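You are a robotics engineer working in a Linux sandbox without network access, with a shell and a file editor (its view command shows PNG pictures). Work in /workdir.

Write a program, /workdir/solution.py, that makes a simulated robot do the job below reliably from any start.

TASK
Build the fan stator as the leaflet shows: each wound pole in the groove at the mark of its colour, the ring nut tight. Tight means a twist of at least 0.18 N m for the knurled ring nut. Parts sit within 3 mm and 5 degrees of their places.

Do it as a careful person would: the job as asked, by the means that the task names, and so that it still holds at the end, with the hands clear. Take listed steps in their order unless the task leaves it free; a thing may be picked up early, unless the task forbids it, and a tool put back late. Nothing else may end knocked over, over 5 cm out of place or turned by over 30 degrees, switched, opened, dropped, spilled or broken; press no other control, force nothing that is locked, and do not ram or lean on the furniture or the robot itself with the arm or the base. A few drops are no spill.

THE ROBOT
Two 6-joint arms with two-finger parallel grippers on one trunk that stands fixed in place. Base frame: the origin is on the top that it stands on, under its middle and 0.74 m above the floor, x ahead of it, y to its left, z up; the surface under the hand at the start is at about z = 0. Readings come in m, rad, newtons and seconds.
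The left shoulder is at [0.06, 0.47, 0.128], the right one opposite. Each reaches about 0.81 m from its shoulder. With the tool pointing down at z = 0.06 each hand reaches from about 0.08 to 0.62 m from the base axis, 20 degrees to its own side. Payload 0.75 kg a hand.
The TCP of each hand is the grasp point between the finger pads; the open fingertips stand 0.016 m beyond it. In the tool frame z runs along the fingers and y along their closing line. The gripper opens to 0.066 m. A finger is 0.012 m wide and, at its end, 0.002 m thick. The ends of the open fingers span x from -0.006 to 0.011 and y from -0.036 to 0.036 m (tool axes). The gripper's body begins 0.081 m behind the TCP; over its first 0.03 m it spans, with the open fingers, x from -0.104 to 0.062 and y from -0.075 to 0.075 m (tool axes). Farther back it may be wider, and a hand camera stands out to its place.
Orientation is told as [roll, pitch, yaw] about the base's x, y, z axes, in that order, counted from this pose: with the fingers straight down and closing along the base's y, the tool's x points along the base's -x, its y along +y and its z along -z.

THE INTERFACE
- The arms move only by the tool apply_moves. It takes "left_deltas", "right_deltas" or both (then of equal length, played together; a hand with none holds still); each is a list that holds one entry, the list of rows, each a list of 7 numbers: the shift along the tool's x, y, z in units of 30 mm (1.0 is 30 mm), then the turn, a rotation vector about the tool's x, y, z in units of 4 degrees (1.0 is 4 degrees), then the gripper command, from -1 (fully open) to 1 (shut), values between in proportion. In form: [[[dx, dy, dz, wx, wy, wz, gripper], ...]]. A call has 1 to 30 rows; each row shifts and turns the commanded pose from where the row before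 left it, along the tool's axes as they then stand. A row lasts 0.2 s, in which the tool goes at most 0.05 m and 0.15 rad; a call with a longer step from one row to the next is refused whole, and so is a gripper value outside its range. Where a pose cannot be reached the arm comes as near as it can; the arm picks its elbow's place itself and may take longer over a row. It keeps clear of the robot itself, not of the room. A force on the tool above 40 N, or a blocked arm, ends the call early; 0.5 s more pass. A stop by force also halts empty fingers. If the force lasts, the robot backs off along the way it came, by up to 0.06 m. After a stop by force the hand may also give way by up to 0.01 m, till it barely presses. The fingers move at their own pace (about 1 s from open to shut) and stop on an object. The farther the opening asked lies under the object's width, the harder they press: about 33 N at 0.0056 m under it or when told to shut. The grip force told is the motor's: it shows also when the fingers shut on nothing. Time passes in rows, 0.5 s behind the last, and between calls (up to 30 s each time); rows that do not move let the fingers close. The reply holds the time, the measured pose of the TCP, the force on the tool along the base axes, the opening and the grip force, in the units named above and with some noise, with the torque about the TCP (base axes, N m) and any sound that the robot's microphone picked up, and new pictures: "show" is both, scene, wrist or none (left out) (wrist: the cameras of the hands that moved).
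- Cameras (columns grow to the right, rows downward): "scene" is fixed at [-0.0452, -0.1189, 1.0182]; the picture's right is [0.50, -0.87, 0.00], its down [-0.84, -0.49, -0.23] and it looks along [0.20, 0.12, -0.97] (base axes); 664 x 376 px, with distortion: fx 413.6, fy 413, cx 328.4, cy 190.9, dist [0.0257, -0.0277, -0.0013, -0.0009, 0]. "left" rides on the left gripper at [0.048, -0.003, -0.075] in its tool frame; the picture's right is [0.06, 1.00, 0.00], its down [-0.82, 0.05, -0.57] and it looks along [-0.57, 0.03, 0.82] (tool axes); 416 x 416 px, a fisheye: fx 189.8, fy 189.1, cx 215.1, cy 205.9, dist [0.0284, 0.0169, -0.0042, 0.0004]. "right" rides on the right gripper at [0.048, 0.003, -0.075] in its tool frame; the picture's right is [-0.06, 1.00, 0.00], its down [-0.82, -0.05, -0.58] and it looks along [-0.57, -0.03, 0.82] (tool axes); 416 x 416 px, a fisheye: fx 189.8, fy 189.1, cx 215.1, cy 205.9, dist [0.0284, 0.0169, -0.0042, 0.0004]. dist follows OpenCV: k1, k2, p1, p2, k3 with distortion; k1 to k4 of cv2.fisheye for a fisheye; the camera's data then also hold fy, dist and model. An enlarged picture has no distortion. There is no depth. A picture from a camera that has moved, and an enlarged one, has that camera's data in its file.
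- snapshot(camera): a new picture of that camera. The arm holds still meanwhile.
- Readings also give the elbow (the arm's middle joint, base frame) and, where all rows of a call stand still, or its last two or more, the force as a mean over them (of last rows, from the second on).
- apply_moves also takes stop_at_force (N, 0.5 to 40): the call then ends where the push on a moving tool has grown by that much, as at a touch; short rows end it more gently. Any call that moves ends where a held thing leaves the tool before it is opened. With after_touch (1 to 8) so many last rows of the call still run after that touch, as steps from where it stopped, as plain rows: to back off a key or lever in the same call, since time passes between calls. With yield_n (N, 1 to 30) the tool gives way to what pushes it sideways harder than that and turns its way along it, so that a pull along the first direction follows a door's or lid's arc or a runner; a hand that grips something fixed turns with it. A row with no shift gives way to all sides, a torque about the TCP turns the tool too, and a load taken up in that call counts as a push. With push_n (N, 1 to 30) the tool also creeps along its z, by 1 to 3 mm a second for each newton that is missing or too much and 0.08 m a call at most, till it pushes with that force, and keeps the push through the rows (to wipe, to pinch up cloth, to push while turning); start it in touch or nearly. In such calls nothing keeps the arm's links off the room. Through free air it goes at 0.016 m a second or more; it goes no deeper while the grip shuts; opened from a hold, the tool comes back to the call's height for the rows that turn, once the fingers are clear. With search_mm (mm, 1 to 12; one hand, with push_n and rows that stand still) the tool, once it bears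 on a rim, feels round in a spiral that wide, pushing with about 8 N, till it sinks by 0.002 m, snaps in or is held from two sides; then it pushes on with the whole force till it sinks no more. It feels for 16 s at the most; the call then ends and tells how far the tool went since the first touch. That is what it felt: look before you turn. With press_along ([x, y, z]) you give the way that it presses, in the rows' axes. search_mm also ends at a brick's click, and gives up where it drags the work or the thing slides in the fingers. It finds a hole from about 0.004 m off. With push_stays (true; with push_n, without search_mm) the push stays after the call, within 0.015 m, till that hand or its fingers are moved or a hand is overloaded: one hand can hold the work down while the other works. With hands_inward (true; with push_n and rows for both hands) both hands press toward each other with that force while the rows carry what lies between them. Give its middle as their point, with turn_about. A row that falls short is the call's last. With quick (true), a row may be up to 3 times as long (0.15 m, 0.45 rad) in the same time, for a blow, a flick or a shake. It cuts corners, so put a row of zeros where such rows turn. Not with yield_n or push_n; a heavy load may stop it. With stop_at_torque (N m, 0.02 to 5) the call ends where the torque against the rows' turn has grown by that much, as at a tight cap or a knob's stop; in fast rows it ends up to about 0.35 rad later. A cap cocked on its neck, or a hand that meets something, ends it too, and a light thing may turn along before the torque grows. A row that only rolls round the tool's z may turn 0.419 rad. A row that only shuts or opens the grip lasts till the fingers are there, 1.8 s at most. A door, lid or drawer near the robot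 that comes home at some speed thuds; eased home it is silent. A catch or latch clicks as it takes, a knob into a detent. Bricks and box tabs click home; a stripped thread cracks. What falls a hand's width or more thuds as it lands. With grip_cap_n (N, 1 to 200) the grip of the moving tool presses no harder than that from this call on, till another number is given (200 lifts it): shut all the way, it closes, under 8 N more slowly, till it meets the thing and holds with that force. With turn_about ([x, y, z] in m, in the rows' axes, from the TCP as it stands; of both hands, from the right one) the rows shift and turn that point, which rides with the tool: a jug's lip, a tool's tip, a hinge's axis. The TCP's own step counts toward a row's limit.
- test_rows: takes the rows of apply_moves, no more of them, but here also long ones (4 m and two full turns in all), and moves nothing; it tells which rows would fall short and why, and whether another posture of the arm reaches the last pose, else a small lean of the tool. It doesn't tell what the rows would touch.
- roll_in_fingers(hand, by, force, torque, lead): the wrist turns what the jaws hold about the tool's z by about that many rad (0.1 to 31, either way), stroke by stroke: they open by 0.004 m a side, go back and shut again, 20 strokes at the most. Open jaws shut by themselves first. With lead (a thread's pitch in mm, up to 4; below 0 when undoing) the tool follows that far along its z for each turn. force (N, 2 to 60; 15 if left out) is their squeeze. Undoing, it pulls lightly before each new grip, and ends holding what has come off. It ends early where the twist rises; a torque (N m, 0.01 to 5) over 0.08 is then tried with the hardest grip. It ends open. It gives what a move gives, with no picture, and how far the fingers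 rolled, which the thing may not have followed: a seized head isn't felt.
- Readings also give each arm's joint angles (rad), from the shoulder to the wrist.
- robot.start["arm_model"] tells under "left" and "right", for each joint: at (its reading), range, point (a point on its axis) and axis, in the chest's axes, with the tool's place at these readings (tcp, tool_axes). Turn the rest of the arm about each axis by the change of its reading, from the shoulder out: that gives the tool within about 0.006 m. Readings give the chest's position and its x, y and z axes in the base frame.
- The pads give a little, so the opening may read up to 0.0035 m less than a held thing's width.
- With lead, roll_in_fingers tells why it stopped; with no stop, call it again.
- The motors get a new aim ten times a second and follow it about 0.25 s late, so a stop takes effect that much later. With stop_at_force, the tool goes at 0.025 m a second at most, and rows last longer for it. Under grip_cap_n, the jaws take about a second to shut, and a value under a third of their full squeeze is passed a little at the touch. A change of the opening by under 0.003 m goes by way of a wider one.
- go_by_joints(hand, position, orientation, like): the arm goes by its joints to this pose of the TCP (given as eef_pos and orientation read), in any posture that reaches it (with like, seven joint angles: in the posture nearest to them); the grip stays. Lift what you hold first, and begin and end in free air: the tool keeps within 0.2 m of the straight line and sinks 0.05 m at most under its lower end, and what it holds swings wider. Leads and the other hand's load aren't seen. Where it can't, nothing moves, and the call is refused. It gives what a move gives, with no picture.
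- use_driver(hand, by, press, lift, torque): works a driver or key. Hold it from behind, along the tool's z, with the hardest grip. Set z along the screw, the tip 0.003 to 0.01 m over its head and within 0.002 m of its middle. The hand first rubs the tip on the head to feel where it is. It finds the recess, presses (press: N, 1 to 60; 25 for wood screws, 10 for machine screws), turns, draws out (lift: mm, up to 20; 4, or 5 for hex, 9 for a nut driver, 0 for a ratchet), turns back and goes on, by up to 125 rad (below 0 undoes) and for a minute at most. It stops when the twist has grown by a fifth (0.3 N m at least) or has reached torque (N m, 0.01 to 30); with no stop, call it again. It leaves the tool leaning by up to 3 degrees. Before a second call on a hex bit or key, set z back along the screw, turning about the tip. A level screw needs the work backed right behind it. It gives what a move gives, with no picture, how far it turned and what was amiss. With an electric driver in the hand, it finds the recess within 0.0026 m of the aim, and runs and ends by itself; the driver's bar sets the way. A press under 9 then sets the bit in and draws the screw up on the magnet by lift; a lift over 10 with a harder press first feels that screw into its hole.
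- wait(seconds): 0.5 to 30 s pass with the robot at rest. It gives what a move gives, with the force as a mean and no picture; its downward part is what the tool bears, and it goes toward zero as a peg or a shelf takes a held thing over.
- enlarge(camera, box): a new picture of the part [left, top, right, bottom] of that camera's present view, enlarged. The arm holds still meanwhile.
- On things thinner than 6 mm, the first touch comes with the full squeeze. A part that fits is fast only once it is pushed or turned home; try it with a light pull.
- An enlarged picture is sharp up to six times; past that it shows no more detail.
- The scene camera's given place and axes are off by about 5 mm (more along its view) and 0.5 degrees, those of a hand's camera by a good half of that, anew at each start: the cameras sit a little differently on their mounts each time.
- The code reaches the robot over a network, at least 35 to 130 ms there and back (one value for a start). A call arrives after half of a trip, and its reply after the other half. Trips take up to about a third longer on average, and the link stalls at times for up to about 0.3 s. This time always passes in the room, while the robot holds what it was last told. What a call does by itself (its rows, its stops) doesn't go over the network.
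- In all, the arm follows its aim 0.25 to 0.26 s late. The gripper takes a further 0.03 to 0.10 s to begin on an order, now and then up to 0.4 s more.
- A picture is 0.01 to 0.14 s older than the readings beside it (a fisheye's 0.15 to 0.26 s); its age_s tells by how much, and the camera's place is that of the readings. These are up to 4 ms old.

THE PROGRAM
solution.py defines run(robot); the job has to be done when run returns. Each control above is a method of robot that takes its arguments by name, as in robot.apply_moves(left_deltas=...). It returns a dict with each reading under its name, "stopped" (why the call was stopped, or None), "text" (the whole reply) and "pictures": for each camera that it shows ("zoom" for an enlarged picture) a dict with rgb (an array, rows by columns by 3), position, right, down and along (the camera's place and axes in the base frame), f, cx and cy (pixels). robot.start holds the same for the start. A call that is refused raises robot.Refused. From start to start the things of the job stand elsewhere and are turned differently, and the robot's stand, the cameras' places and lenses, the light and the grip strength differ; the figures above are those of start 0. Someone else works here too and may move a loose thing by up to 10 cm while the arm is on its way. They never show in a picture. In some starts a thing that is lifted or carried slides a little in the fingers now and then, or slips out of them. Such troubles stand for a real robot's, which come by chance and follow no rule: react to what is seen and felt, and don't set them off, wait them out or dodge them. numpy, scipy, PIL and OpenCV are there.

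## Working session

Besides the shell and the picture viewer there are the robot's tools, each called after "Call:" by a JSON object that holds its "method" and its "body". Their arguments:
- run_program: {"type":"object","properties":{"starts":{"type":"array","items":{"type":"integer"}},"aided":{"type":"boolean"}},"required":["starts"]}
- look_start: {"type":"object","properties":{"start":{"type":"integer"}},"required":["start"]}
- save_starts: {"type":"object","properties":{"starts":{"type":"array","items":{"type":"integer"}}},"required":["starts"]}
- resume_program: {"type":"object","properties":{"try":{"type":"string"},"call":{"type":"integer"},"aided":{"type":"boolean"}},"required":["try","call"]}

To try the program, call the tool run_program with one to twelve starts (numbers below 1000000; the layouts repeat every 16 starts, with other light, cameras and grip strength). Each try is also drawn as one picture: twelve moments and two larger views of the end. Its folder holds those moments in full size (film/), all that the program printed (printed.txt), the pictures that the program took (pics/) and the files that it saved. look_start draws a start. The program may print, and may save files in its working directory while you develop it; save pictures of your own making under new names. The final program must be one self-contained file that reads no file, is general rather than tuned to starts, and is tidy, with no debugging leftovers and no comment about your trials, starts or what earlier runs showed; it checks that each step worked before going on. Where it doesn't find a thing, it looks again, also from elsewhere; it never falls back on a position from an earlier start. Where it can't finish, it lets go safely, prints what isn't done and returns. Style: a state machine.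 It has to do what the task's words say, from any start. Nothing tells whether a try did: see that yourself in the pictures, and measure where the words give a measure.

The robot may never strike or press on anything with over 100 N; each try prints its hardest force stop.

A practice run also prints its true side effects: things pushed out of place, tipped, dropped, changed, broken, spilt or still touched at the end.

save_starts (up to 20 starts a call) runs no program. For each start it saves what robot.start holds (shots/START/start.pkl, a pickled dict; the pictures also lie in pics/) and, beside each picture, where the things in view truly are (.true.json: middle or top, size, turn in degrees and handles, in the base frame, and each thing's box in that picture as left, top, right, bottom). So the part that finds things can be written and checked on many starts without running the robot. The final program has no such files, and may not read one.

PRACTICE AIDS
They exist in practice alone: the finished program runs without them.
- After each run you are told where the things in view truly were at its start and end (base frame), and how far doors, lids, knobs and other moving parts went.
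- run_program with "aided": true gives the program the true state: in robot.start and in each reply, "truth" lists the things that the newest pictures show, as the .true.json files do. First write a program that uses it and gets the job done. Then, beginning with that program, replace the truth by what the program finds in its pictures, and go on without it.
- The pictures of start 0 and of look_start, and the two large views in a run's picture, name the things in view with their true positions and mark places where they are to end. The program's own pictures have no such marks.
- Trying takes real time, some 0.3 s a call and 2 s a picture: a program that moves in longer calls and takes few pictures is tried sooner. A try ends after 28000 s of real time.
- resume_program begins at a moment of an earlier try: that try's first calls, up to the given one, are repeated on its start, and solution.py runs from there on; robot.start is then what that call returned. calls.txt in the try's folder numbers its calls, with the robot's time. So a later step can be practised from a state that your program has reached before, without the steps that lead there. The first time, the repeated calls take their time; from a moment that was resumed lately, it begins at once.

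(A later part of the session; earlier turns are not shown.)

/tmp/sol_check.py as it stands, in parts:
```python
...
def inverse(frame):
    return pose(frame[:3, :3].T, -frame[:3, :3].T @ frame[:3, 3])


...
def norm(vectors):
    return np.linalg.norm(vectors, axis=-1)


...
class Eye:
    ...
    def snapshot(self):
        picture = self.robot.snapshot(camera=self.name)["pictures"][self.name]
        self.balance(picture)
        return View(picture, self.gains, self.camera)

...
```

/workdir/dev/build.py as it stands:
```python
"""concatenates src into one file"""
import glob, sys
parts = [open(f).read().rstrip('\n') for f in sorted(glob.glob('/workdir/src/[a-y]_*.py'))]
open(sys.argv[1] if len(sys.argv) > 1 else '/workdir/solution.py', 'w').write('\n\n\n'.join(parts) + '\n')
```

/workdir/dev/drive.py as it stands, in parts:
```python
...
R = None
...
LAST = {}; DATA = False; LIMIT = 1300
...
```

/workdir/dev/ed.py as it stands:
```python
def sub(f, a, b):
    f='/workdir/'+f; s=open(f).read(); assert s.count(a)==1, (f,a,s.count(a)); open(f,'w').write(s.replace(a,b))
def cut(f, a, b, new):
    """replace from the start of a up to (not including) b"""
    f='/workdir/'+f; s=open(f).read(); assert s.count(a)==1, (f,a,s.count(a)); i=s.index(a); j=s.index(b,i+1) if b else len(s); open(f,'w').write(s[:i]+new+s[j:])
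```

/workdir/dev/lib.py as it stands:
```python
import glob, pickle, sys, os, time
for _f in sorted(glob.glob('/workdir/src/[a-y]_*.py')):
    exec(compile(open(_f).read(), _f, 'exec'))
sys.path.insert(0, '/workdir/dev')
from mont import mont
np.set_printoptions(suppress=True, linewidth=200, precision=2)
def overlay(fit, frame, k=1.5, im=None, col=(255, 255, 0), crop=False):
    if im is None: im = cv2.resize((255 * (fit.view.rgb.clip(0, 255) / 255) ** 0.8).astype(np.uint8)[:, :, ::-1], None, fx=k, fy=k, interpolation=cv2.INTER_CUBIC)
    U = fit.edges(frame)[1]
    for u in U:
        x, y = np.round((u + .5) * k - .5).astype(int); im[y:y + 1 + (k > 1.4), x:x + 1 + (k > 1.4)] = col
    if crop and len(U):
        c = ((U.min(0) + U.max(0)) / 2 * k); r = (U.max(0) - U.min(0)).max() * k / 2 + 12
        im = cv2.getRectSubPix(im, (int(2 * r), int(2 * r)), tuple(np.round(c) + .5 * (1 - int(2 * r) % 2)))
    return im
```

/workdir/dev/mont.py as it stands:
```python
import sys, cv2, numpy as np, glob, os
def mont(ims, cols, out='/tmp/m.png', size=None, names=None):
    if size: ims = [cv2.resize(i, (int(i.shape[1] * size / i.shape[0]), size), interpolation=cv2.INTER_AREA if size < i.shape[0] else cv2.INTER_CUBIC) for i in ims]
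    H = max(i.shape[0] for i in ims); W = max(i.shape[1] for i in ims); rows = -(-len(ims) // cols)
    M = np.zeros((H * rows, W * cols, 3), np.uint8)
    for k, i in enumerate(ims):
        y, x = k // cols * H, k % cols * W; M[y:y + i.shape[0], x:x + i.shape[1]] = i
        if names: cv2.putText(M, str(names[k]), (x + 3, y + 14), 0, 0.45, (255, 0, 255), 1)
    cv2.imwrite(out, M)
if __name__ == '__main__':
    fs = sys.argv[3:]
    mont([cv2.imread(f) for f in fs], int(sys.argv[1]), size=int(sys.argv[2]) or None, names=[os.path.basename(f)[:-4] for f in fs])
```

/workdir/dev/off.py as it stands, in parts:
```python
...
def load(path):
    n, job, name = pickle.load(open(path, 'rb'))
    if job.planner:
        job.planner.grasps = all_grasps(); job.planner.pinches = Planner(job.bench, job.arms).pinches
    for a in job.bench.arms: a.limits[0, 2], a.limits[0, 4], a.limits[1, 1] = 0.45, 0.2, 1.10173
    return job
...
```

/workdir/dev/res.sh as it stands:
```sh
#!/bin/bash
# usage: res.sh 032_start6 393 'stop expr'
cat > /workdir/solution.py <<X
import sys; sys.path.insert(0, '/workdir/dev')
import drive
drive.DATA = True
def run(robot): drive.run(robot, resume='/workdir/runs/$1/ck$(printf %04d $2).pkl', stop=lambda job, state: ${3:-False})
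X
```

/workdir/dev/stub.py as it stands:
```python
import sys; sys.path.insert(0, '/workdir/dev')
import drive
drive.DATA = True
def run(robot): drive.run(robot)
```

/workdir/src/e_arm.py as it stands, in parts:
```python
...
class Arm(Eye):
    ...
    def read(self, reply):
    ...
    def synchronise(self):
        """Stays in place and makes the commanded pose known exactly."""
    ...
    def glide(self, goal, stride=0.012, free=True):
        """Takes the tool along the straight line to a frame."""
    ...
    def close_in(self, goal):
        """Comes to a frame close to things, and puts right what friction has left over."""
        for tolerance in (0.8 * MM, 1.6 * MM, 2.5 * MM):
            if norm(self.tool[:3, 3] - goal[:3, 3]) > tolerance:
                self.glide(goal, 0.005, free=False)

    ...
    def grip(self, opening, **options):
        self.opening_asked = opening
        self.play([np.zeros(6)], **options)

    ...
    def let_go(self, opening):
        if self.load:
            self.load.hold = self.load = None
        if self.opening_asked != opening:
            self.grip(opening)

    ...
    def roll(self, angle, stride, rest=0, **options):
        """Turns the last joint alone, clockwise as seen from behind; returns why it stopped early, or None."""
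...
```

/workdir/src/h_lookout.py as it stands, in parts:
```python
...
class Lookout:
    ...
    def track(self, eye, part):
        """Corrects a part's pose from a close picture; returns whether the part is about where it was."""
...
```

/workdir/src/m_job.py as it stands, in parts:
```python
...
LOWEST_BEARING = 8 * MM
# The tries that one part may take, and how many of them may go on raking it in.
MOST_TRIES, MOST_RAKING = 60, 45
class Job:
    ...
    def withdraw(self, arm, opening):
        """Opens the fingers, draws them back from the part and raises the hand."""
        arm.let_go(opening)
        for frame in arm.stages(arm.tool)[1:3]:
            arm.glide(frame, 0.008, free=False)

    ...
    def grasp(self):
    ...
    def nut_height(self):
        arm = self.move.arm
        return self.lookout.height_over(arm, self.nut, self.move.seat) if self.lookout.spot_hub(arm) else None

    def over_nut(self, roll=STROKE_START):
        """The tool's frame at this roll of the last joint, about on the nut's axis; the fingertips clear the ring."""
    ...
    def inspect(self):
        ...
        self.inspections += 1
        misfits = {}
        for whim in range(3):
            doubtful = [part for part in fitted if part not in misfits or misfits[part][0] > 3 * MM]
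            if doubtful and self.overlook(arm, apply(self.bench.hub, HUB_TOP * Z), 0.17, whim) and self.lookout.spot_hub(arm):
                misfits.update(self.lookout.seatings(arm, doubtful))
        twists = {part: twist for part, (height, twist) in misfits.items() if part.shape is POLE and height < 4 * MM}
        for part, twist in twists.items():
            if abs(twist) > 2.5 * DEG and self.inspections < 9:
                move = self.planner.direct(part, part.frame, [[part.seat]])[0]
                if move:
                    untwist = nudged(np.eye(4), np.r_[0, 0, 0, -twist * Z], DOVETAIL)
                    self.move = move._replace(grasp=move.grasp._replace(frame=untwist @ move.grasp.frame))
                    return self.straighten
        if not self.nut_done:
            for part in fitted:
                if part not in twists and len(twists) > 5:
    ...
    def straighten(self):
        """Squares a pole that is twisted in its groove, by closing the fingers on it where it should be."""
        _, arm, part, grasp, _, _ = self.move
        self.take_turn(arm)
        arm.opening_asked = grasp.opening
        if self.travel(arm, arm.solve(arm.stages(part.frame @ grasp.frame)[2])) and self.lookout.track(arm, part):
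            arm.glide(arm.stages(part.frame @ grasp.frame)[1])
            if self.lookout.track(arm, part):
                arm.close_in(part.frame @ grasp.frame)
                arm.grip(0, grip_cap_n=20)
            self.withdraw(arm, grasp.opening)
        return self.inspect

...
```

```bash
cd /workdir; ls runs/063_start57/z06[6-9]* runs/063_start57/z66* runs/063_start57/z67* 2>/dev/null; python - <<'X'
import sys; sys.path.insert(0,'/workdir/dev')
from off import *
job = load('/workdir/runs/063_start57/end.pkl')
P=job.planner
m=job.move; print(m.arm.name, m.part.name, m.grasp.frame.round(3), m.grasp.opening, m.grasp.width)
for p in job.bench.parts: print(p.name, (p.middle*1e3).round(1))
print(job.inspections, m.arm.tips)
X
sed -n 1,187p src/b_shapes.py | grep -n "POLE\|RING\|BOBBIN\|DOVETAIL\|NUT" | head -40
```

```text
runs/063_start57/z066_ex.jpg
runs/063_start57/z067_ex.jpg
runs/063_start57/z660_tr.jpg
runs/063_start57/z661_tr.jpg
runs/063_start57/z662_tr.jpg
runs/063_start57/z663_ho.jpg
runs/063_start57/z665_tr.jpg
runs/063_start57/z667_tr.jpg
runs/063_start57/z674_hub.jpg
runs/063_start57/z675_tr.jpg
runs/063_start57/z676_tr.jpg
runs/063_start57/z677_ho.jpg
runs/063_start57/z678_tr.jpg
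runs/063_start57/z679_tr.jpg
left red pole [[-0.96  0.08 -0.26  0.05]
 [ 0.08  1.    0.02 -0.  ]
 [ 0.26  0.   -0.97  0.03]
 [ 0.    0.    0.    1.  ]] 0.025599999999999998 0.0116
red pole [243.2  56.1  40.6]
yellow pole [261.1  76.5  40.7]
connection ring [224.2  90.9  47.8]
red pole [244.8 124.7  40.6]
red pole [184.6  91.8  40.3]
yellow pole [218.2 130.   40.4]
blue pole [261.7 103.6  40.6]
blue pole [194.4 117.   40.3]
yellow pole [193.3  66.1  40.4]
blue pole [216.4  52.   40.5]
ring nut [224.1  90.7  59.3]
9 [0.   0.   0.02]
132:DOVETAIL, TERMINAL = np.array([(23, 0, 5), (47.4, 0, 45)]) * MM
178:HUB, POLE = assembly(()), Shape(pole_solids(), 0.7)
179:BOBBIN = Shape([(np.vstack([block(29.15, 31.55, 8.9, 0, 29.7), block(52.2, 54.45, 13.9, 0, 29.7)]), NOTHING)], 1e4)
181:RING, MERGED_RING = Shape(ring_solids(25.2, 23.0, 21.7, 19.5, 18.2, 16.0), 4.0), Shape(ring_solids(25.2, 16.0), 4.0)
182:NUT = Shape(nut_solids((6.2, 1), (7.1, 0), (13.55, 0), (13.55, 13), (7.1, 13), (6.2, 12)), 2.0)
183:NUT_FACE = Shape(nut_solids((7.1, 12.95), (13.5, 12.95), (13.5, 13), (7.1, 13)), 2.0)
185:SHAPES = {RED: POLE, YELLOW: POLE, BLUE: POLE, COPPER: RING, BRASS: NUT}
```

```bash
cd /workdir; cat > /tmp/e.py <<'X'
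import sys; sys.path.insert(0,'/workdir/dev')
from ed import *
J='src/m_job.py'
sub(J,"""            if self.lookout.track(arm, part):
                arm.close_in(part.frame @ grasp.frame)
                arm.grip(0, grip_cap_n=20)
            self.withdraw(arm, grasp.opening)
""","""            for _ in range(7):
                if not self.lookout.track(arm, part):
                    break
                off = (inverse(arm.tool) @ part.frame @ grasp.frame)[:3, 3]
                if abs(off[1]) < 0.5 * MM and norm(off) < 2.5 * MM:
                    arm.grip(0, grip_cap_n=20)
                    break
                arm.glide(part.frame @ grasp.frame, 0.005, free=False)
            self.withdraw(arm, grasp.opening)
""")
X
python /tmp/e.py; ls runs/063_start57/ck* | tail -3; ls runs/063_start59/ck* | tail -4; grep -n "def snapshot" -A12 src/c_camera.py; cat dev/harness.py | head -60
```

```text
runs/063_start57/ck0578.pkl
runs/063_start57/ck0586.pkl
runs/063_start57/ck0618.pkl
runs/063_start59/ck0649.pkl
runs/063_start59/ck0657.pkl
runs/063_start59/ck0665.pkl
runs/063_start59/ck0696.pkl
114:    def snapshot(self):
115-        picture = self.robot.snapshot(camera=self.name)["pictures"][self.name]
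116-        self.balance(picture)
117-        return View(picture, self.gains, self.camera)
118-
119-    def close_up(self, point, radius):
120-        """An enlarged picture of the ball round the point, or None where the camera can't see it."""
121-        middle = apply(inverse(self.camera), point)
122-        if middle[2] < 0.55 * norm(middle) or not self.lens.inside(self.lens.pixels(middle)):
123-            return None
124-        rim = self.lens.pixels(middle + radius * np.array([X, Y, -X, -Y]) @ facing(middle).T)
125-        half = int(np.clip(np.ptp(rim, axis=0).max() / 2, 35, 145))
126-        # A large box that reaches to a fisheye's rim comes out coarse.
"""dev only: logs calls, pickles checkpoints"""
import pickle, time, cv2, numpy as np
class Logged:
    def __init__(s, robot, base=0):
        s.r = robot; s.start = robot.start; s.Refused = robot.Refused; s.log = []; s.f = open('log.txt', 'w'); s.base = base; s.t = robot.start.get('t', 0); s.truth = {}; s.t0 = time.time(); s.note(robot.start)
    def note(s, r):
        if r.get('truth'): s.last_truth = r['truth']
        for t in r.get('truth') or []: s.truth[(t['name'], tuple(t['centre']))] = t
    def p(s, *a): print('[%d t%.0f]' % (s.n, s.t), *a, file=s.f, flush=True)
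    @property
    def n(s): return s.base + len(s.log)
    def __getattr__(s, name):
        if name.startswith('_') or name in ('r', 'last_truth'): raise AttributeError(name)
        def call(**k):
            t = time.time(); r = getattr(s.r, name)(**k); s.t = r.get('t', s.t); s.note(r)
            s.log.append((name, k, r, time.time() - t)); return r
        return call
    def save(s): pickle.dump((s.start, s.log), open('log.pkl', 'wb'))
def save_view(view, name): cv2.imwrite(name + '.png', (255 * (view.rgb.clip(0, 255) / 255) ** 0.8).astype(np.uint8)[:, :, ::-1])
```

```bash
cd /workdir; cat > solution.py <<'X'
import sys; sys.path.insert(0, '/workdir/dev')
import drive, lib
from lib import *
def yaw(job, tag):
    arm = job.move.arm; arm.snapshot(); R = drive.R
    R.p('YAW', tag, [(t['name'][:8], t['yaw']) for t in R.last_truth if 'nut' in t['name'] or 'hub' in t['name']], [t['yaw'] for t in R.last_truth if 'wound' in t['name']][:2])
def regrip(job):
    arm = job.move.arm
    arm.let_go(42 * MM); arm.roll(STROKE_START + 1 - arm.rolled, 0.41, rest=2); job.nut_height(); arm.close_in(job.over_nut(arm.rolled)); arm.grip(0, grip_cap_n=200)
def stop(job, state):
    if state.__name__ != 'screw': return False
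    arm = job.move.arm; R = drive.R; drive.LAST['state'] = 'tighten'
    yaw(job, 'first')
    for stride, angle in ((0.05, 0.8), (0.15, 1.0), (0.4, 1.2), (0.4, 1.2)):
        regrip(job); arm.roll(angle, stride); arm.let_go(36 * MM); yaw(job, 'stride %.2f' % stride)
    regrip(job)
    r = R.roll_in_fingers(hand=arm.name, by=1.0, force=30, torque=0.3); arm.read(r); R.p(r['text']); arm.opening_asked = arm.opening; arm.synchronise(); yaw(job, 'roll_in_fingers')
    return True
def run(robot): drive.run(robot, resume='/workdir/runs/063_start59/ck0696.pkl', stop=stop)
X
```

```text
(no output)
```

Call:
{"method": "resume_program", "body": {"try": "063_start59", "call": 696, "aided": true}}

```text
start 59: the program ran to its end; ended at 1128 s after 51 calls; force stops 0; side effects: none; picture: runs/064_start59/film.png
truly, at the start (base frame, m): red wound pole middle [0.303, 0.258, 0.031], turned -78.0 degrees; yellow wound pole middle [0.149, 0.341, 0.031], turned -2.0 degrees; blue wound pole middle [0.162, -0.176, 0.031], turned -174.0 degrees; red wound pole middle [0.22, 0.136, 0.013], turned -131.0 degrees; yellow wound pole middle [0.004, -0.178, 0.023], turned 112.0 degrees; blue wound pole middle [0.268, 0.332, 0.031], turned -172.0 degrees; red wound pole middle [0.04, -0.109, 0.023], turned 63.0 degrees; yellow wound pole middle [0.275, 0.175, 0.031], turned 56.0 degrees; blue wound pole middle [0.222, 0.277, 0.031], turned 1.0 degrees; connection ring middle [0.285, -0.118, 0.013], turned 73.0 degrees; knurled ring nut middle [0.219, -0.331, 0.007], turned 90.0 degrees; stator leaflet middle [0.443, 0.02, 0.133], turned -91.0 degrees; stator hub stand middle [0.22, 0.04, 0.034], turned -90.0 degrees; pole board middle [0.23, 0.262,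 0.004], turned -84.0 degrees; ring board middle [0.226, -0.165, 0.004], turned -89.0 degrees; grease tin middle [0.61, -0.46, 0.03], turned -78.0 degrees
truly, at the end (base frame, m): red wound pole middle [0.181, 0.044, 0.041], turned 180.0 degrees; yellow wound pole middle [0.189, 0.019, 0.041], turned -141.0 degrees; blue wound pole middle [0.19, 0.069, 0.041], turned 140.0 degrees; red wound pole middle [0.241, 0.077, 0.041], turned 58.0 degrees; yellow wound pole middle [0.257, 0.029, 0.041], turned -22.0 degrees; blue wound pole middle [0.212, 0.004, 0.041], turned -103.0 degrees; red wound pole middle [0.239, 0.008, 0.041], turned -62.0 degrees; yellow wound pole middle [0.214, 0.082, 0.041], turned 99.0 degrees; blue wound pole middle [0.257, 0.056, 0.041], turned 18.0 degrees; connection ring middle [0.22, 0.043, 0.048], turned 162.0 degrees; knurled ring nut middle [0.22, 0.044, 0.059], turned -113.0 degrees; stator hub stand middle [0.22, 0.044, 0.034], turned -91.0 degrees; stator leaflet middle [0.443, 0.02, 0.133], turned -91.0 degrees; ring board middle [0.226, -0.165, 0.004], turned -89.0 degrees; pole board middle [0.23, 0.262, 0.004], turned -84.0 degrees; varnish tin middle [0.59, 0.57, 0.06], turned -78.0 degrees
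```

```bash
cd /workdir; cut -c1-420 runs/064_start59/log.txt | grep -v "track hub\|close_in" | head -90
```

```text
[696 t1064] STATE screw real 4
[697 t1064] YAW first [('knurled ', -106.0), ('stator h', -90.0)] [-179.0, -140.0]
[698 t1069]   play right {} [] tool [215.4 41.6 57.3] op 0.0418 T 0.0 G 0.1
[699 t1071]   play right {} [] tool [220.4 44.4 57.5] op 0.0418 T 0.0 G 0.1
[701 t1071]   height ring nut 1.2 0.78 true-err [-4 1 1] tilt 0
[702 t1074]   play right {} [] tool [218.0 38.3 53.0] op 0.0418 T 0.0 G 0.0
[703 t1075]   play right {} [] tool [218.9 41.0 58.1] op 0.0418 T 0.0 G 0.1
[704 t1076]   play right {'grip_cap_n': 200} [] tool [218.7 40.4 58.3] op 0.0265 T 0.02 G 20.1
[705 t1080]   play right {} [] tool [221.3 32.5 58.5] op 0.0255 T 0.17 G 20.4
[706 t1081]   play right {} [] tool [218.4 36.9 58.7] op 0.0354 T 0.01 G 0.0
[707 t1081] YAW stride 0.05 [('knurled ', -106.0), ('stator h', -90.0)] [-179.0, -140.0]
[708 t1082]   play right {} [] tool [218.3 37.3 59.2] op 0.0415 T 0.02 G 0.1
[709 t1084]   play right {} [] tool [219.2 40.0 59.8] op 0.0415 T 0.02 G 0.1
[711 t1084]   height ring nut 1.1 0.77 true-err [-4 0 1] tilt 0
[712 t1086]   play right {} [] tool [219.2 41.4 60.5] op 0.0415 T 0.0 G 0.0
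[713 t1087]   play right {} [] tool [218.0 38.8 58.4] op 0.0415 T 0.0 G 0.1
[714 t1089]   play right {} [] tool [219.1 40.4 59.7] op 0.0415 T 0.0 G 0.1
[715 t1090]   play right {'grip_cap_n': 200} [] tool [219.2 40.3 59.7] op 0.0265 T 0.0 G 19.8
[716 t1092]   play right {} [] tool [221.1 29.2 59.1] op 0.0231 T 0.32 G 20.2
[717 t1093]   play right {} [] tool [218.4 37.3 59.0] op 0.036 T 0.01 G 0.0
[718 t1093] YAW stride 0.15 [('knurled ', -106.0), ('stator h', -90.0)] [-179.0, -140.0]
[719 t1094]   play right {} [] tool [218.5 37.4 59.0] op 0.0418 T -0.05 G 0.0
[720 t1096]   play right {} [] tool [220.8 40.0 59.2] op 0.0418 T -0.03 G 0.1
[722 t1096]   height ring nut 1.2 0.80 true-err [-4 1 1] tilt 0
[723 t1098]   play right {} [] tool [218.3 39.9 57.4] op 0.0418 T 0.01 G 0.1
[724 t1099]   play right {'grip_cap_n': 200} [] tool [218.4 40.6 55.9] op 0.0269 T 0.05 G 20.3
[725 t1101]   play right {} [] tool [216.3 38.4 54.9] op 0.0272 T 0.21 G 20.1
[726 t1102]   play right {} [] tool [215.0 38.3 54.5] op 0.036 T 0.01 G 0.1
[727 t1102] YAW stride 0.40 [('knurled ', -107.0), ('stator h', -90.0)] [-179.0, -140.0]
[728 t1103]   play right {} [] tool [214.8 37.7 54.2] op 0.0422 T 0.01 G 0.0
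[729 t1104]   play right {} [] tool [217.2 39.5 53.7] op 0.0422 T -0.03 G 0.0
[731 t1104]   height ring nut 1.2 0.78 true-err [-4 1 1] tilt 0
[732 t1107]   play right {} [] tool [219.7 40.9 55.8] op 0.0422 T 0.04 G 0.0
[733 t1108]   play right {'grip_cap_n': 200} [] tool [219.4 40.6 55.8] op 0.0269 T 0.02 G 19.9
[734 t1109]   play right {} [] tool [218.7 31.3 55.6] op 0.0235 T 0.31 G 19.6
[735 t1110]   play right {} [] tool [218.5 37.1 57.2] op 0.036 T 0.02 G 0.1
[736 t1110] YAW stride 0.40 [('knurled ', -113.0), ('stator h', -91.0)] [180.0, -141.0]
[737 t1111]   play right {} [] tool [218.7 39.1 57.0] op 0.0422 T 0.01 G 0.1
[738 t1113]   play right {} [] tool [220.7 41.7 57.0] op 0.0422 T -0.05 G 0.0
[740 t1113]   height ring nut 1.0 0.77 true-err [-4 -0 1] tilt 0
[741 t1116]   play right {} [] tool [218.3 43.2 59.0] op 0.0422 T -0.03 G 0.0
[742 t1117]   play right {} [] tool [217.6 43.5 60.6] op 0.0422 T -0.03 G 0.1
[743 t1118]   play right {} [] tool [219.4 45.1 62.6] op 0.0422 T 0.01 G 0.1
[744 t1120]   play right {'grip_cap_n': 200} [] tool [219.2 43.9 61.9] op 0.0269 T -0.06 G 20.4
[745 t1127] t: 1127.0
left_eef_pos: [0.3426, 0.4142, 0.2112]
left_orientation: [-0.002, -0.052, -0.764]
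left_wrist_force: [-0.1, 0.3, 0.0]
left_mean force: [-0.01, -0.04, -0.05]
left_wrist_torque: [0.04, 0.0, 0.02]
left_opening: 0.0653
left_grip_force: 0.0
left_joint angles: [0.173, -0.26, 0.0, 1.906, 0.031, 1.454, -0.593]
left_elbow: [0.0411, 0.4728, 0.4331]
right_eef_pos: [0.2192, 0.0414, 0.0774]
right_orientation: [0.014, -0.005, 1.927]
right_wrist_force: [-2.3, -3.0, 0.8]
right_mean force: [-1.23, -3.79, -0.31]
right_wrist_torque: [0.03, -0.05, 0.02]
right_opening: 0.0418
right_grip_force: 0.0
right_joint angles: [1.264, 0.702, 0.0, 1.009, 0.014, 1.436, -0.667]
right_elbow: [0.1318, -0.2419, 0.3192]
chest position: [-0.0, 0.0, 0.128]
chest axes: [[1.0, 0.0, 0.0], [0.0, 1.0, 0.0], [0.0, 0.0, 1.0]]
fingers rolled: 0.995
strokes: 1
[747 t1128] YAW roll_in_fingers [('knurled ', -113.0), ('stator h', -91.0)] [180.0, -141.0]
[747 t1128] END real 65
```

```bash
cd /workdir; cat > solution.py <<'X'
import sys; sys.path.insert(0, '/workdir/dev')
import drive, lib
from lib import *
def yaw(job, tag):
    arm = job.move.arm; arm.snapshot(); R = drive.R
    R.p('YAW', tag, [(t['name'][:8], t['yaw'], t['centre']) for t in R.last_truth if 'nut' in t['name'] or 'hub' in t['name']], [t['yaw'] for t in R.last_truth if 'wound' in t['name']][:2])
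def regrip(job, cap):
    arm = job.move.arm
    arm.let_go(42 * MM); arm.roll(STROKE_START - arm.rolled, 0.41, rest=2); job.nut_height(); arm.close_in(job.over_nut(arm.rolled)); arm.grip(0, grip_cap_n=cap)
def stop(job, state):
    if state.__name__ != 'screw': return False
    arm = job.move.arm; R = drive.R; drive.LAST['state'] = 'tighten'
    yaw(job, 'first')
    for cap, angle, stride in ((3, 2.5, .15), (3, 2.5, .15), (3, 1, .1), (6, .8, .05), (10, .8, .05), (15, .8, .05), (200, .8, .05)):
        regrip(job, cap); arm.roll(angle, stride); arm.let_go(36 * MM); yaw(job, 'cap %d' % cap)
    return True
def run(robot): drive.run(robot, resume='/workdir/runs/063_start59/ck0665.pkl', stop=stop)
X
grep -h "" runs/063_start59/log.txt | awk -F'[][ ]' '{n=$2+0; if (n>=657 && n<=673) print}' | grep -v "track hub" | cut -c1-260
```

```text
[657 t1010]   play right {'stop_at_torque': 0.12} [] tool [215.5 43.3 61.9] op 0.0269 T 0.05 G 15.9
[657 t1010] STATE screw real 1265
[661 t1015]   height ring nut 2.0 0.72 true-err [-4 1 0] tilt 0
[662 t1017]   close_in err [-0.6 0.8 -0.1] [0.2 -0.0 0.4]
[663 t1019]   play right {'grip_cap_n': 18} [] tool [216.6 41.6 56.7] op 0.0272 T 0.01 G 16.6
[664 t1026]   play right {'stop_at_torque': 0.12} [] tool [214.7 39.7 55.9] op 0.0269 T 0.03 G 17.3
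[665 t1030]   play right {'stop_at_torque': 0.12} [] tool [214.2 41.9 55.2] op 0.0269 T 0.08 G 16.8
[665 t1030] STATE screw real 1298
[669 t1034]   height ring nut 1.5 0.81 true-err [-4 2 1] tilt 0
[670 t1037]   close_in err [-0.9 -0.9 -0.0] [-0.0 0.0 -0.1]
[671 t1038]   play right {'grip_cap_n': 18} [] tool [217.1 42.2 57.9] op 0.0269 T -0.01 G 16.8
[672 t1042]   play right {'stop_at_torque': 0.12} ['stopped in row 18 (right hand): the torque grew by the amount asked; the commanded pose is now the measured one'] tool [217.5 39.0 57.7] op 0.0269 T -0.09 G 16.6
[673 t1043] STATE tighten real 1323
```

Call:
{"method": "resume_program", "body": {"try": "063_start59", "call": 665, "aided": true}}

```text
start 59: the program ran to its end; ended at 1125 s after 67 calls; force stops 0; side effects: none; picture: runs/065_start59/film.png
truly, at the start (base frame, m): red wound pole middle [0.303, 0.258, 0.031], turned -78.0 degrees; yellow wound pole middle [0.149, 0.341, 0.031], turned -2.0 degrees; blue wound pole middle [0.162, -0.176, 0.031], turned -174.0 degrees; red wound pole middle [0.22, 0.136, 0.013], turned -131.0 degrees; yellow wound pole middle [0.004, -0.178, 0.023], turned 112.0 degrees; blue wound pole middle [0.268, 0.332, 0.031], turned -172.0 degrees; red wound pole middle [0.04, -0.109, 0.023], turned 63.0 degrees; yellow wound pole middle [0.275, 0.175, 0.031], turned 56.0 degrees; blue wound pole middle [0.222, 0.277, 0.031], turned 1.0 degrees; connection ring middle [0.285, -0.118, 0.013], turned 73.0 degrees; knurled ring nut middle [0.219, -0.331, 0.007], turned 90.0 degrees; stator leaflet middle [0.443, 0.02, 0.133], turned -91.0 degrees; stator hub stand middle [0.22, 0.04, 0.034], turned -90.0 degrees; pole board middle [0.23, 0.262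, 0.004], turned -84.0 degrees; ring board middle [0.226, -0.165, 0.004], turned -89.0 degrees; grease tin middle [0.61, -0.46, 0.03], turned -78.0 degrees
truly, at the end (base frame, m): red wound pole middle [0.181, 0.039, 0.041], turned -179.0 degrees; yellow wound pole middle [0.19, 0.014, 0.041], turned -140.0 degrees; blue wound pole middle [0.19, 0.065, 0.041], turned 141.0 degrees; red wound pole middle [0.24, 0.074, 0.041], turned 59.0 degrees; yellow wound pole middle [0.257, 0.026, 0.041], turned -21.0 degrees; blue wound pole middle [0.213, 0.0, 0.041], turned -101.0 degrees; red wound pole middle [0.24, 0.005, 0.041], turned -60.0 degrees; yellow wound pole middle [0.213, 0.078, 0.041], turned 100.0 degrees; blue wound pole middle [0.257, 0.053, 0.041], turned 20.0 degrees; connection ring middle [0.22, 0.039, 0.048], turned 164.0 degrees; knurled ring nut middle [0.22, 0.04, 0.059], turned -107.0 degrees; stator hub stand middle [0.22, 0.04, 0.034], turned -90.0 degrees; stator leaflet middle [0.443, 0.02, 0.133], turned -91.0 degrees; ring board middle [0.226, -0.165, 0.004], turned -89.0 degrees; pole board middle [0.23, 0.262, 0.004], turned -84.0 degrees; varnish tin middle [0.59, 0.57, 0.06], turned -78.0 degrees
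```

```bash
cd /workdir; grep -h "YAW\|grip_cap\|play right {} " runs/065_start59/log.txt | grep -v "op 0.04\|op 0.03" | cut -c1-220
```

```text
[666 t1030] YAW first [('knurled ', -13.0, [0.22, 0.04, 0.06]), ('stator h', -90.0, [0.22, 0.04, 0.034])] [-179.0, -140.0]
[674 t1048]   play right {'grip_cap_n': 3} [] tool [217.9 42.6 57.7] op 0.0275 T 0.02 G 4.4
[675 t1052]   play right {} [] tool [215.2 36.9 55.3] op 0.0275 T 0.06 G 3.4
[677 t1053] YAW cap 3 [('knurled ', -97.0, [0.22, 0.04, 0.06]), ('stator h', -90.0, [0.22, 0.04, 0.034])] [-179.0, -140.0]
[683 t1061]   play right {'grip_cap_n': 3} [] tool [218.3 43.3 58.4] op 0.0272 T 0.04 G 3.7
[684 t1065]   play right {} [] tool [215.2 38.0 57.0] op 0.0275 T 0.04 G 3.8
[686 t1066] YAW cap 3 [('knurled ', -100.0, [0.22, 0.04, 0.06]), ('stator h', -90.0, [0.22, 0.04, 0.034])] [-179.0, -140.0]
[693 t1075]   play right {'grip_cap_n': 3} [] tool [217.8 42.9 57.8] op 0.0272 T -0.05 G 2.7
[694 t1078]   play right {} [] tool [218.8 40.3 60.4] op 0.0279 T 0.04 G 3.3
[696 t1079] YAW cap 3 [('knurled ', -100.0, [0.22, 0.04, 0.06]), ('stator h', -90.0, [0.22, 0.04, 0.034])] [-179.0, -140.0]
[702 t1086]   play right {'grip_cap_n': 6} [] tool [217.9 42.9 57.2] op 0.0272 T 0.01 G 6.2
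[703 t1090]   play right {} [] tool [216.4 40.9 56.3] op 0.0272 T 0.05 G 5.9
[705 t1091] YAW cap 6 [('knurled ', -100.0, [0.22, 0.04, 0.06]), ('stator h', -90.0, [0.22, 0.04, 0.034])] [-179.0, -140.0]
[712 t1098]   play right {'grip_cap_n': 10} [] tool [217.5 42.4 55.5] op 0.0272 T 0.01 G 8.8
[713 t1103]   play right {} [] tool [216.1 40.8 53.9] op 0.0272 T 0.09 G 8.8
[715 t1104] YAW cap 10 [('knurled ', -101.0, [0.22, 0.04, 0.059]), ('stator h', -90.0, [0.22, 0.04, 0.034])] [-179.0, -140.0]
[721 t1110]   play right {'grip_cap_n': 15} [] tool [217.8 42.6 56.9] op 0.0269 T -0.05 G 13.6
[722 t1114]   play right {} [] tool [218.0 40.8 56.4] op 0.0272 T 0.04 G 14.0
[724 t1115] YAW cap 15 [('knurled ', -104.0, [0.22, 0.04, 0.059]), ('stator h', -90.0, [0.22, 0.04, 0.034])] [-179.0, -140.0]
[729 t1120]   play right {'grip_cap_n': 200} [] tool [218.4 43.7 56.7] op 0.0269 T 0.0 G 19.8
[730 t1124]   play right {} [] tool [222.9 41.1 56.9] op 0.0265 T 0.11 G 19.6
[732 t1125] YAW cap 200 [('knurled ', -107.0, [0.22, 0.04, 0.059]), ('stator h', -90.0, [0.22, 0.04, 0.034])] [-179.0, -140.0]
```

```bash
cd /workdir; cat > /tmp/e.py <<'X'
import sys; sys.path.insert(0,'/workdir/dev')
from ed import *
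J='src/m_job.py'
sub(J,"if abs(twist) > 2.5 * DEG and self.inspections < 9:","if abs(twist) > MOST_SKEW and self.inspections < 9:")
sub(J,"# The tries that one part may take","# A pole that shows more skew than this in its groove is straightened.\nMOST_SKEW = 2.5 * DEG\n# The tries that one part may take")
X
python /tmp/e.py; cat > solution.py <<'X'
import sys; sys.path.insert(0, '/workdir/dev')
import drive, lib
from lib import *
lib.MOST_SKEW = 0.7 * DEG
def stop(job, state):
    return job.inspections > 5
def run(robot): drive.run(robot, resume='/workdir/runs/063_start57/ck0618.pkl', stop=stop)
X
head -12 dev/lib.py
```

```text
import glob, pickle, sys, os, time
for _f in sorted(glob.glob('/workdir/src/[a-y]_*.py')):
    exec(compile(open(_f).read(), _f, 'exec'))
sys.path.insert(0, '/workdir/dev')
from mont import mont
np.set_printoptions(suppress=True, linewidth=200, precision=2)
def overlay(fit, frame, k=1.5, im=None, col=(255, 255, 0), crop=False):
    if im is None: im = cv2.resize((255 * (fit.view.rgb.clip(0, 255) / 255) ** 0.8).astype(np.uint8)[:, :, ::-1], None, fx=k, fy=k, interpolation=cv2.INTER_CUBIC)
    U = fit.edges(frame)[1]
    for u in U:
        x, y = np.round((u + .5) * k - .5).astype(int); im[y:y + 1 + (k > 1.4), x:x + 1 + (k > 1.4)] = col
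    if crop and len(U):
```

Call:
{"method": "resume_program", "body": {"try": "063_start57", "call": 618, "aided": true}}

```text
start 57: the program ran to its end; ended at 1041 s after 162 calls; force stops 0; side effects: none; picture: runs/066_start57/film.png
truly, at the start (base frame, m): red wound pole middle [0.283, 0.34, 0.031], turned -109.0 degrees; yellow wound pole middle [0.25, 0.477, 0.023], turned 169.0 degrees; blue wound pole middle [0.105, -0.121, 0.012], turned -61.0 degrees; red wound pole middle [0.172, 0.236, 0.031], turned 175.0 degrees; yellow wound pole middle [0.025, -0.12, 0.023], turned 122.0 degrees; blue wound pole middle [0.375, 0.353, 0.023], turned 147.0 degrees; red wound pole middle [0.202, -0.027, 0.031], turned -69.0 degrees; yellow wound pole middle [0.223, 0.175, 0.025], turned -100.0 degrees; blue wound pole middle [0.171, 0.303, 0.031], turned -179.0 degrees; connection ring middle [0.294, -0.097, 0.013], turned -52.0 degrees; knurled ring nut middle [0.274, -0.205, 0.015], turned 23.0 degrees; stator leaflet middle [0.48, 0.088, 0.133], turned -86.0 degrees; ring board middle [0.234, -0.122, 0.004], turned -92.0 degrees; stator hub stand middle [0.22, 0.09, 0.034], turned -90.0 degrees; pole board middle [0.211, 0.303, 0.004], turned -90.0 degrees
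truly, at the end (base frame, m): red wound pole middle [0.24, 0.125, 0.041], turned 59.0 degrees; yellow wound pole middle [0.213, 0.129, 0.041], turned 100.0 degrees; blue wound pole middle [0.213, 0.051, 0.041], turned -100.0 degrees; red wound pole middle [0.18, 0.091, 0.041], turned 180.0 degrees; yellow wound pole middle [0.189, 0.065, 0.041], turned -140.0 degrees; blue wound pole middle [0.257, 0.104, 0.041], turned 20.0 degrees; red wound pole middle [0.239, 0.056, 0.041], turned -61.0 degrees; yellow wound pole middle [0.257, 0.077, 0.041], turned -20.0 degrees; blue wound pole middle [0.19, 0.116, 0.041], turned 140.0 degrees; connection ring middle [0.22, 0.09, 0.048], turned -109.0 degrees; knurled ring nut middle [0.22, 0.091, 0.059], turned 110.0 degrees; pole board middle [0.211, 0.303, 0.004], turned -90.0 degrees; flux tin middle [0.54, -0.49, 0.018], turned -78.0 degrees; grease tin middle [0.61, -0.41, 0.03], turned -78.0 degrees; varnish tin middle [0.59, 0.62, 0.06], turned -78.0 degrees; ring board middle [0.234, -0.122, 0.004], turned -92.0 degrees
The stator is built, and the ring nut is tight with 0.29 N m.
```

```bash
cd /workdir; awk '/STATE inspect/{f=1} f' runs/066_start57/log.txt | awk '/STATE inspect/{s=0} /STATE straighten/{s=1} s||/SEATINGS/' | cut -c1-330 | sed "s/('//g; s/', / /g; s/)//g" | head -70
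```

```text
[662 t932]   SEATINGS [red [-0.7], [-0.2], yel [-0.1], [-0.1], con [-0.1], [0.0], red [-0.5], [2.6], yel [-0.1], [0.1], blu [0.4], [0.3], blu [-0.1], [-0.6], yel [-0.0], [0.2], blu [-0.3], [0.4], rin [-1.2], [0.0]] true [59.0, 100.0, -100.0, -178.0, -140.0, 20.0, -61.0, -20.0, 13
[665 t938]   SEATINGS [red [1.8], [0.4]] true [59.0, 100.0, -100.0, -178.0, -140.0, 20.0, -61.0, -20.0, 139.0]
[665 t938] STATE straighten real 84
[668 t947]   track red pole True 0.44 [185.1 91.0 39.1] up [-0.00 -0.00 1.00] true-err [5 1 -2] tilt 0
[670 t949]   track red pole True 0.42 [185.4 92.3 39.0] up [-0.00 -0.03 1.00] true-err [5 2 -2] tilt 0
[672 t951]   track red pole True 0.36 [185.3 91.9 38.5] up [-0.00 -0.03 1.00] true-err [5 2 -2] tilt 0
[674 t953]   track red pole True 0.41 [185.0 91.8 38.9] up [-0.00 -0.03 1.00] true-err [5 2 -2] tilt 0
[676 t954]   track red pole True 0.38 [185.1 92.0 38.6] up [0.00 -0.03 1.00] true-err [5 2 -2] tilt 0
[677 t956]   play left {'grip_cap_n': 20} [] tool [178.6 91.9 51.1] op 0.0115 T 0.01 G 16.4
[693 t962]   SEATINGS [red [-0.3], [-0.1], yel [0.6], [0.2], con [1.3], [0.0], red [0.4], [-0.0], red [0.0], [-1.0], yel [2.1], [-0.5], blu [1.3], [0.4], blu [0.7], [-0.7], yel [1.3], [0.3], blu [0.3], [0.5], rin [1.7], [0.0]] true [59.0, 100.0, -100.0, 179.0, -140.0, 20.0, 
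[693 t962] STATE straighten real 123
[695 t968]   track red pole True 0.45 [185.1 92.3 39.2] up [-0.01 -0.01 1.00] true-err [5 1 -2] tilt 0
[697 t970]   track red pole True 0.43 [185.4 93.1 39.5] up [-0.00 -0.03 1.00] true-err [5 2 -2] tilt 0
[699 t972]   track red pole True 0.36 [185.0 92.7 38.7] up [0.00 -0.03 1.00] true-err [5 2 -2] tilt 0
[701 t974]   track red pole True 0.44 [184.9 93.1 38.8] up [0.01 -0.03 1.00] true-err [5 2 -2] tilt 0
[703 t975]   track red pole True 0.39 [184.9 92.6 39.1] up [-0.00 -0.02 1.00] true-err [5 2 -2] tilt 0
[705 t977]   track red pole True 0.42 [185.0 92.7 39.0] up [0.00 -0.03 1.00] true-err [5 2 -2] tilt 0
[707 t978]   track red pole True 0.41 [184.9 93.0 39.1] up [0.01 -0.03 1.00] true-err [5 2 -2] tilt 0
[708 t980]   play left {'grip_cap_n': 20} [] tool [178.5 91.7 50.2] op 0.0115 T -0.04 G 15.6
[724 t986]   SEATINGS [red [-0.2], [-0.2], yel [0.8], [0.2], con [1.9], [0.0], red [-0.0], [-0.0], red [0.3], [0.1], yel [1.0], [0.4], blu [1.3], [0.2], blu [0.8], [-0.7], yel [1.3], [0.4], blu [0.3], [0.5]] true [59.0, 100.0, -100.0, 180.0, -140.0, 20.0, -61.0, -20.0, 139.0]
[727 t992]   SEATINGS [rin [0.1], [0.0]] true [59.0, 100.0, -100.0, 180.0, -140.0, 20.0, -61.0, -20.0, 139.0]
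[727 t992] STATE straighten real 169
[729 t996]   track blue pole True 0.45 [194.3 116.6 40.6] up [-0.00 -0.00 1.00] true-err [4 1 -0] tilt 0
[731 t999]   track blue pole True 0.43 [194.9 116.9 40.0] up [0.00 -0.00 1.00] true-err [5 1 -1] tilt 0
[733 t1001]   track blue pole True 0.43 [195.1 117.4 39.3] up [0.01 -0.02 1.00] true-err [5 1 -2] tilt 0
[734 t1003]   play left {'grip_cap_n': 20} [] tool [190.6 121.3 50.4] op 0.0115 T -0.08 G 16.0
[750 t1009]   SEATINGS [red [-1.1], [-0.2], yel [0.2], [0.2], con [-0.2], [0.0], red [-0.4], [-0.4], red [-0.7], [0.3], yel [-0.1], [0.3], blu [-0.1], [0.4], blu [-0.6], [-1.0], yel [-1.1], [0.4], blu [-1.0], [0.6], rin [4.4], [0.0]] true [59.0, 100.0, -100.0, 180.0, -140.0,
[753 t1015]   SEATINGS [rin [-1.0], [0.0]] true [59.0, 100.0, -100.0, 180.0, -140.0, 20.0, -61.0, -20.0, 139.0]
[753 t1015] STATE straighten real 208
[755 t1018]   track blue pole True 0.46 [194.7 117.1 40.4] up [0.00 -0.00 1.00] true-err [5 1 -1] tilt 0
[757 t1020]   track blue pole True 0.38 [195.5 116.9 39.9] up [0.00 -0.00 1.00] true-err [5 1 -1] tilt 0
[759 t1022]   track blue pole True 0.44 [195.2 117.3 39.5] up [0.01 0.01 1.00] true-err [5 1 -2] tilt 0
[760 t1024]   play left {'grip_cap_n': 20} [] tool [191.4 119.9 51.6] op 0.0115 T 0.02 G 16.4
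[776 t1030]   SEATINGS [red [-1.2], [-0.2], yel [-0.3], [0.2], con [0.2], [0.0], red [-1.1], [-0.3], red [-1.3], [0.3], yel [-0.6], [0.0], blu [-0.7], [0.3], blu [-0.7], [0.1], yel [-1.2], [0.3], blu [-1.2], [0.6]] true [59.0, 100.0, -100.0, 180.0, -140.0, 20.0, -61.0, -20.0, 140
[779 t1036]   SEATINGS [rin [-1.1], [0.0]] true [59.0, 100.0, -100.0, 180.0, -140.0, 20.0, -61.0, -20.0, 140.0]
```

```bash
cd /workdir; rm -f runs/06[0-6]_start*/{ex,ld,ho}[0-9]*.pkl; sed -i 's/drive.DATA = True/drive.DATA = False/' dev/stub.py dev/res.sh; python dev/build.py keep/sol_067.py; cp dev/stub.py solution.py; df -h /workdir | tail -1
```

```text
/dev/vda        252G   52G   30G  64% /
```

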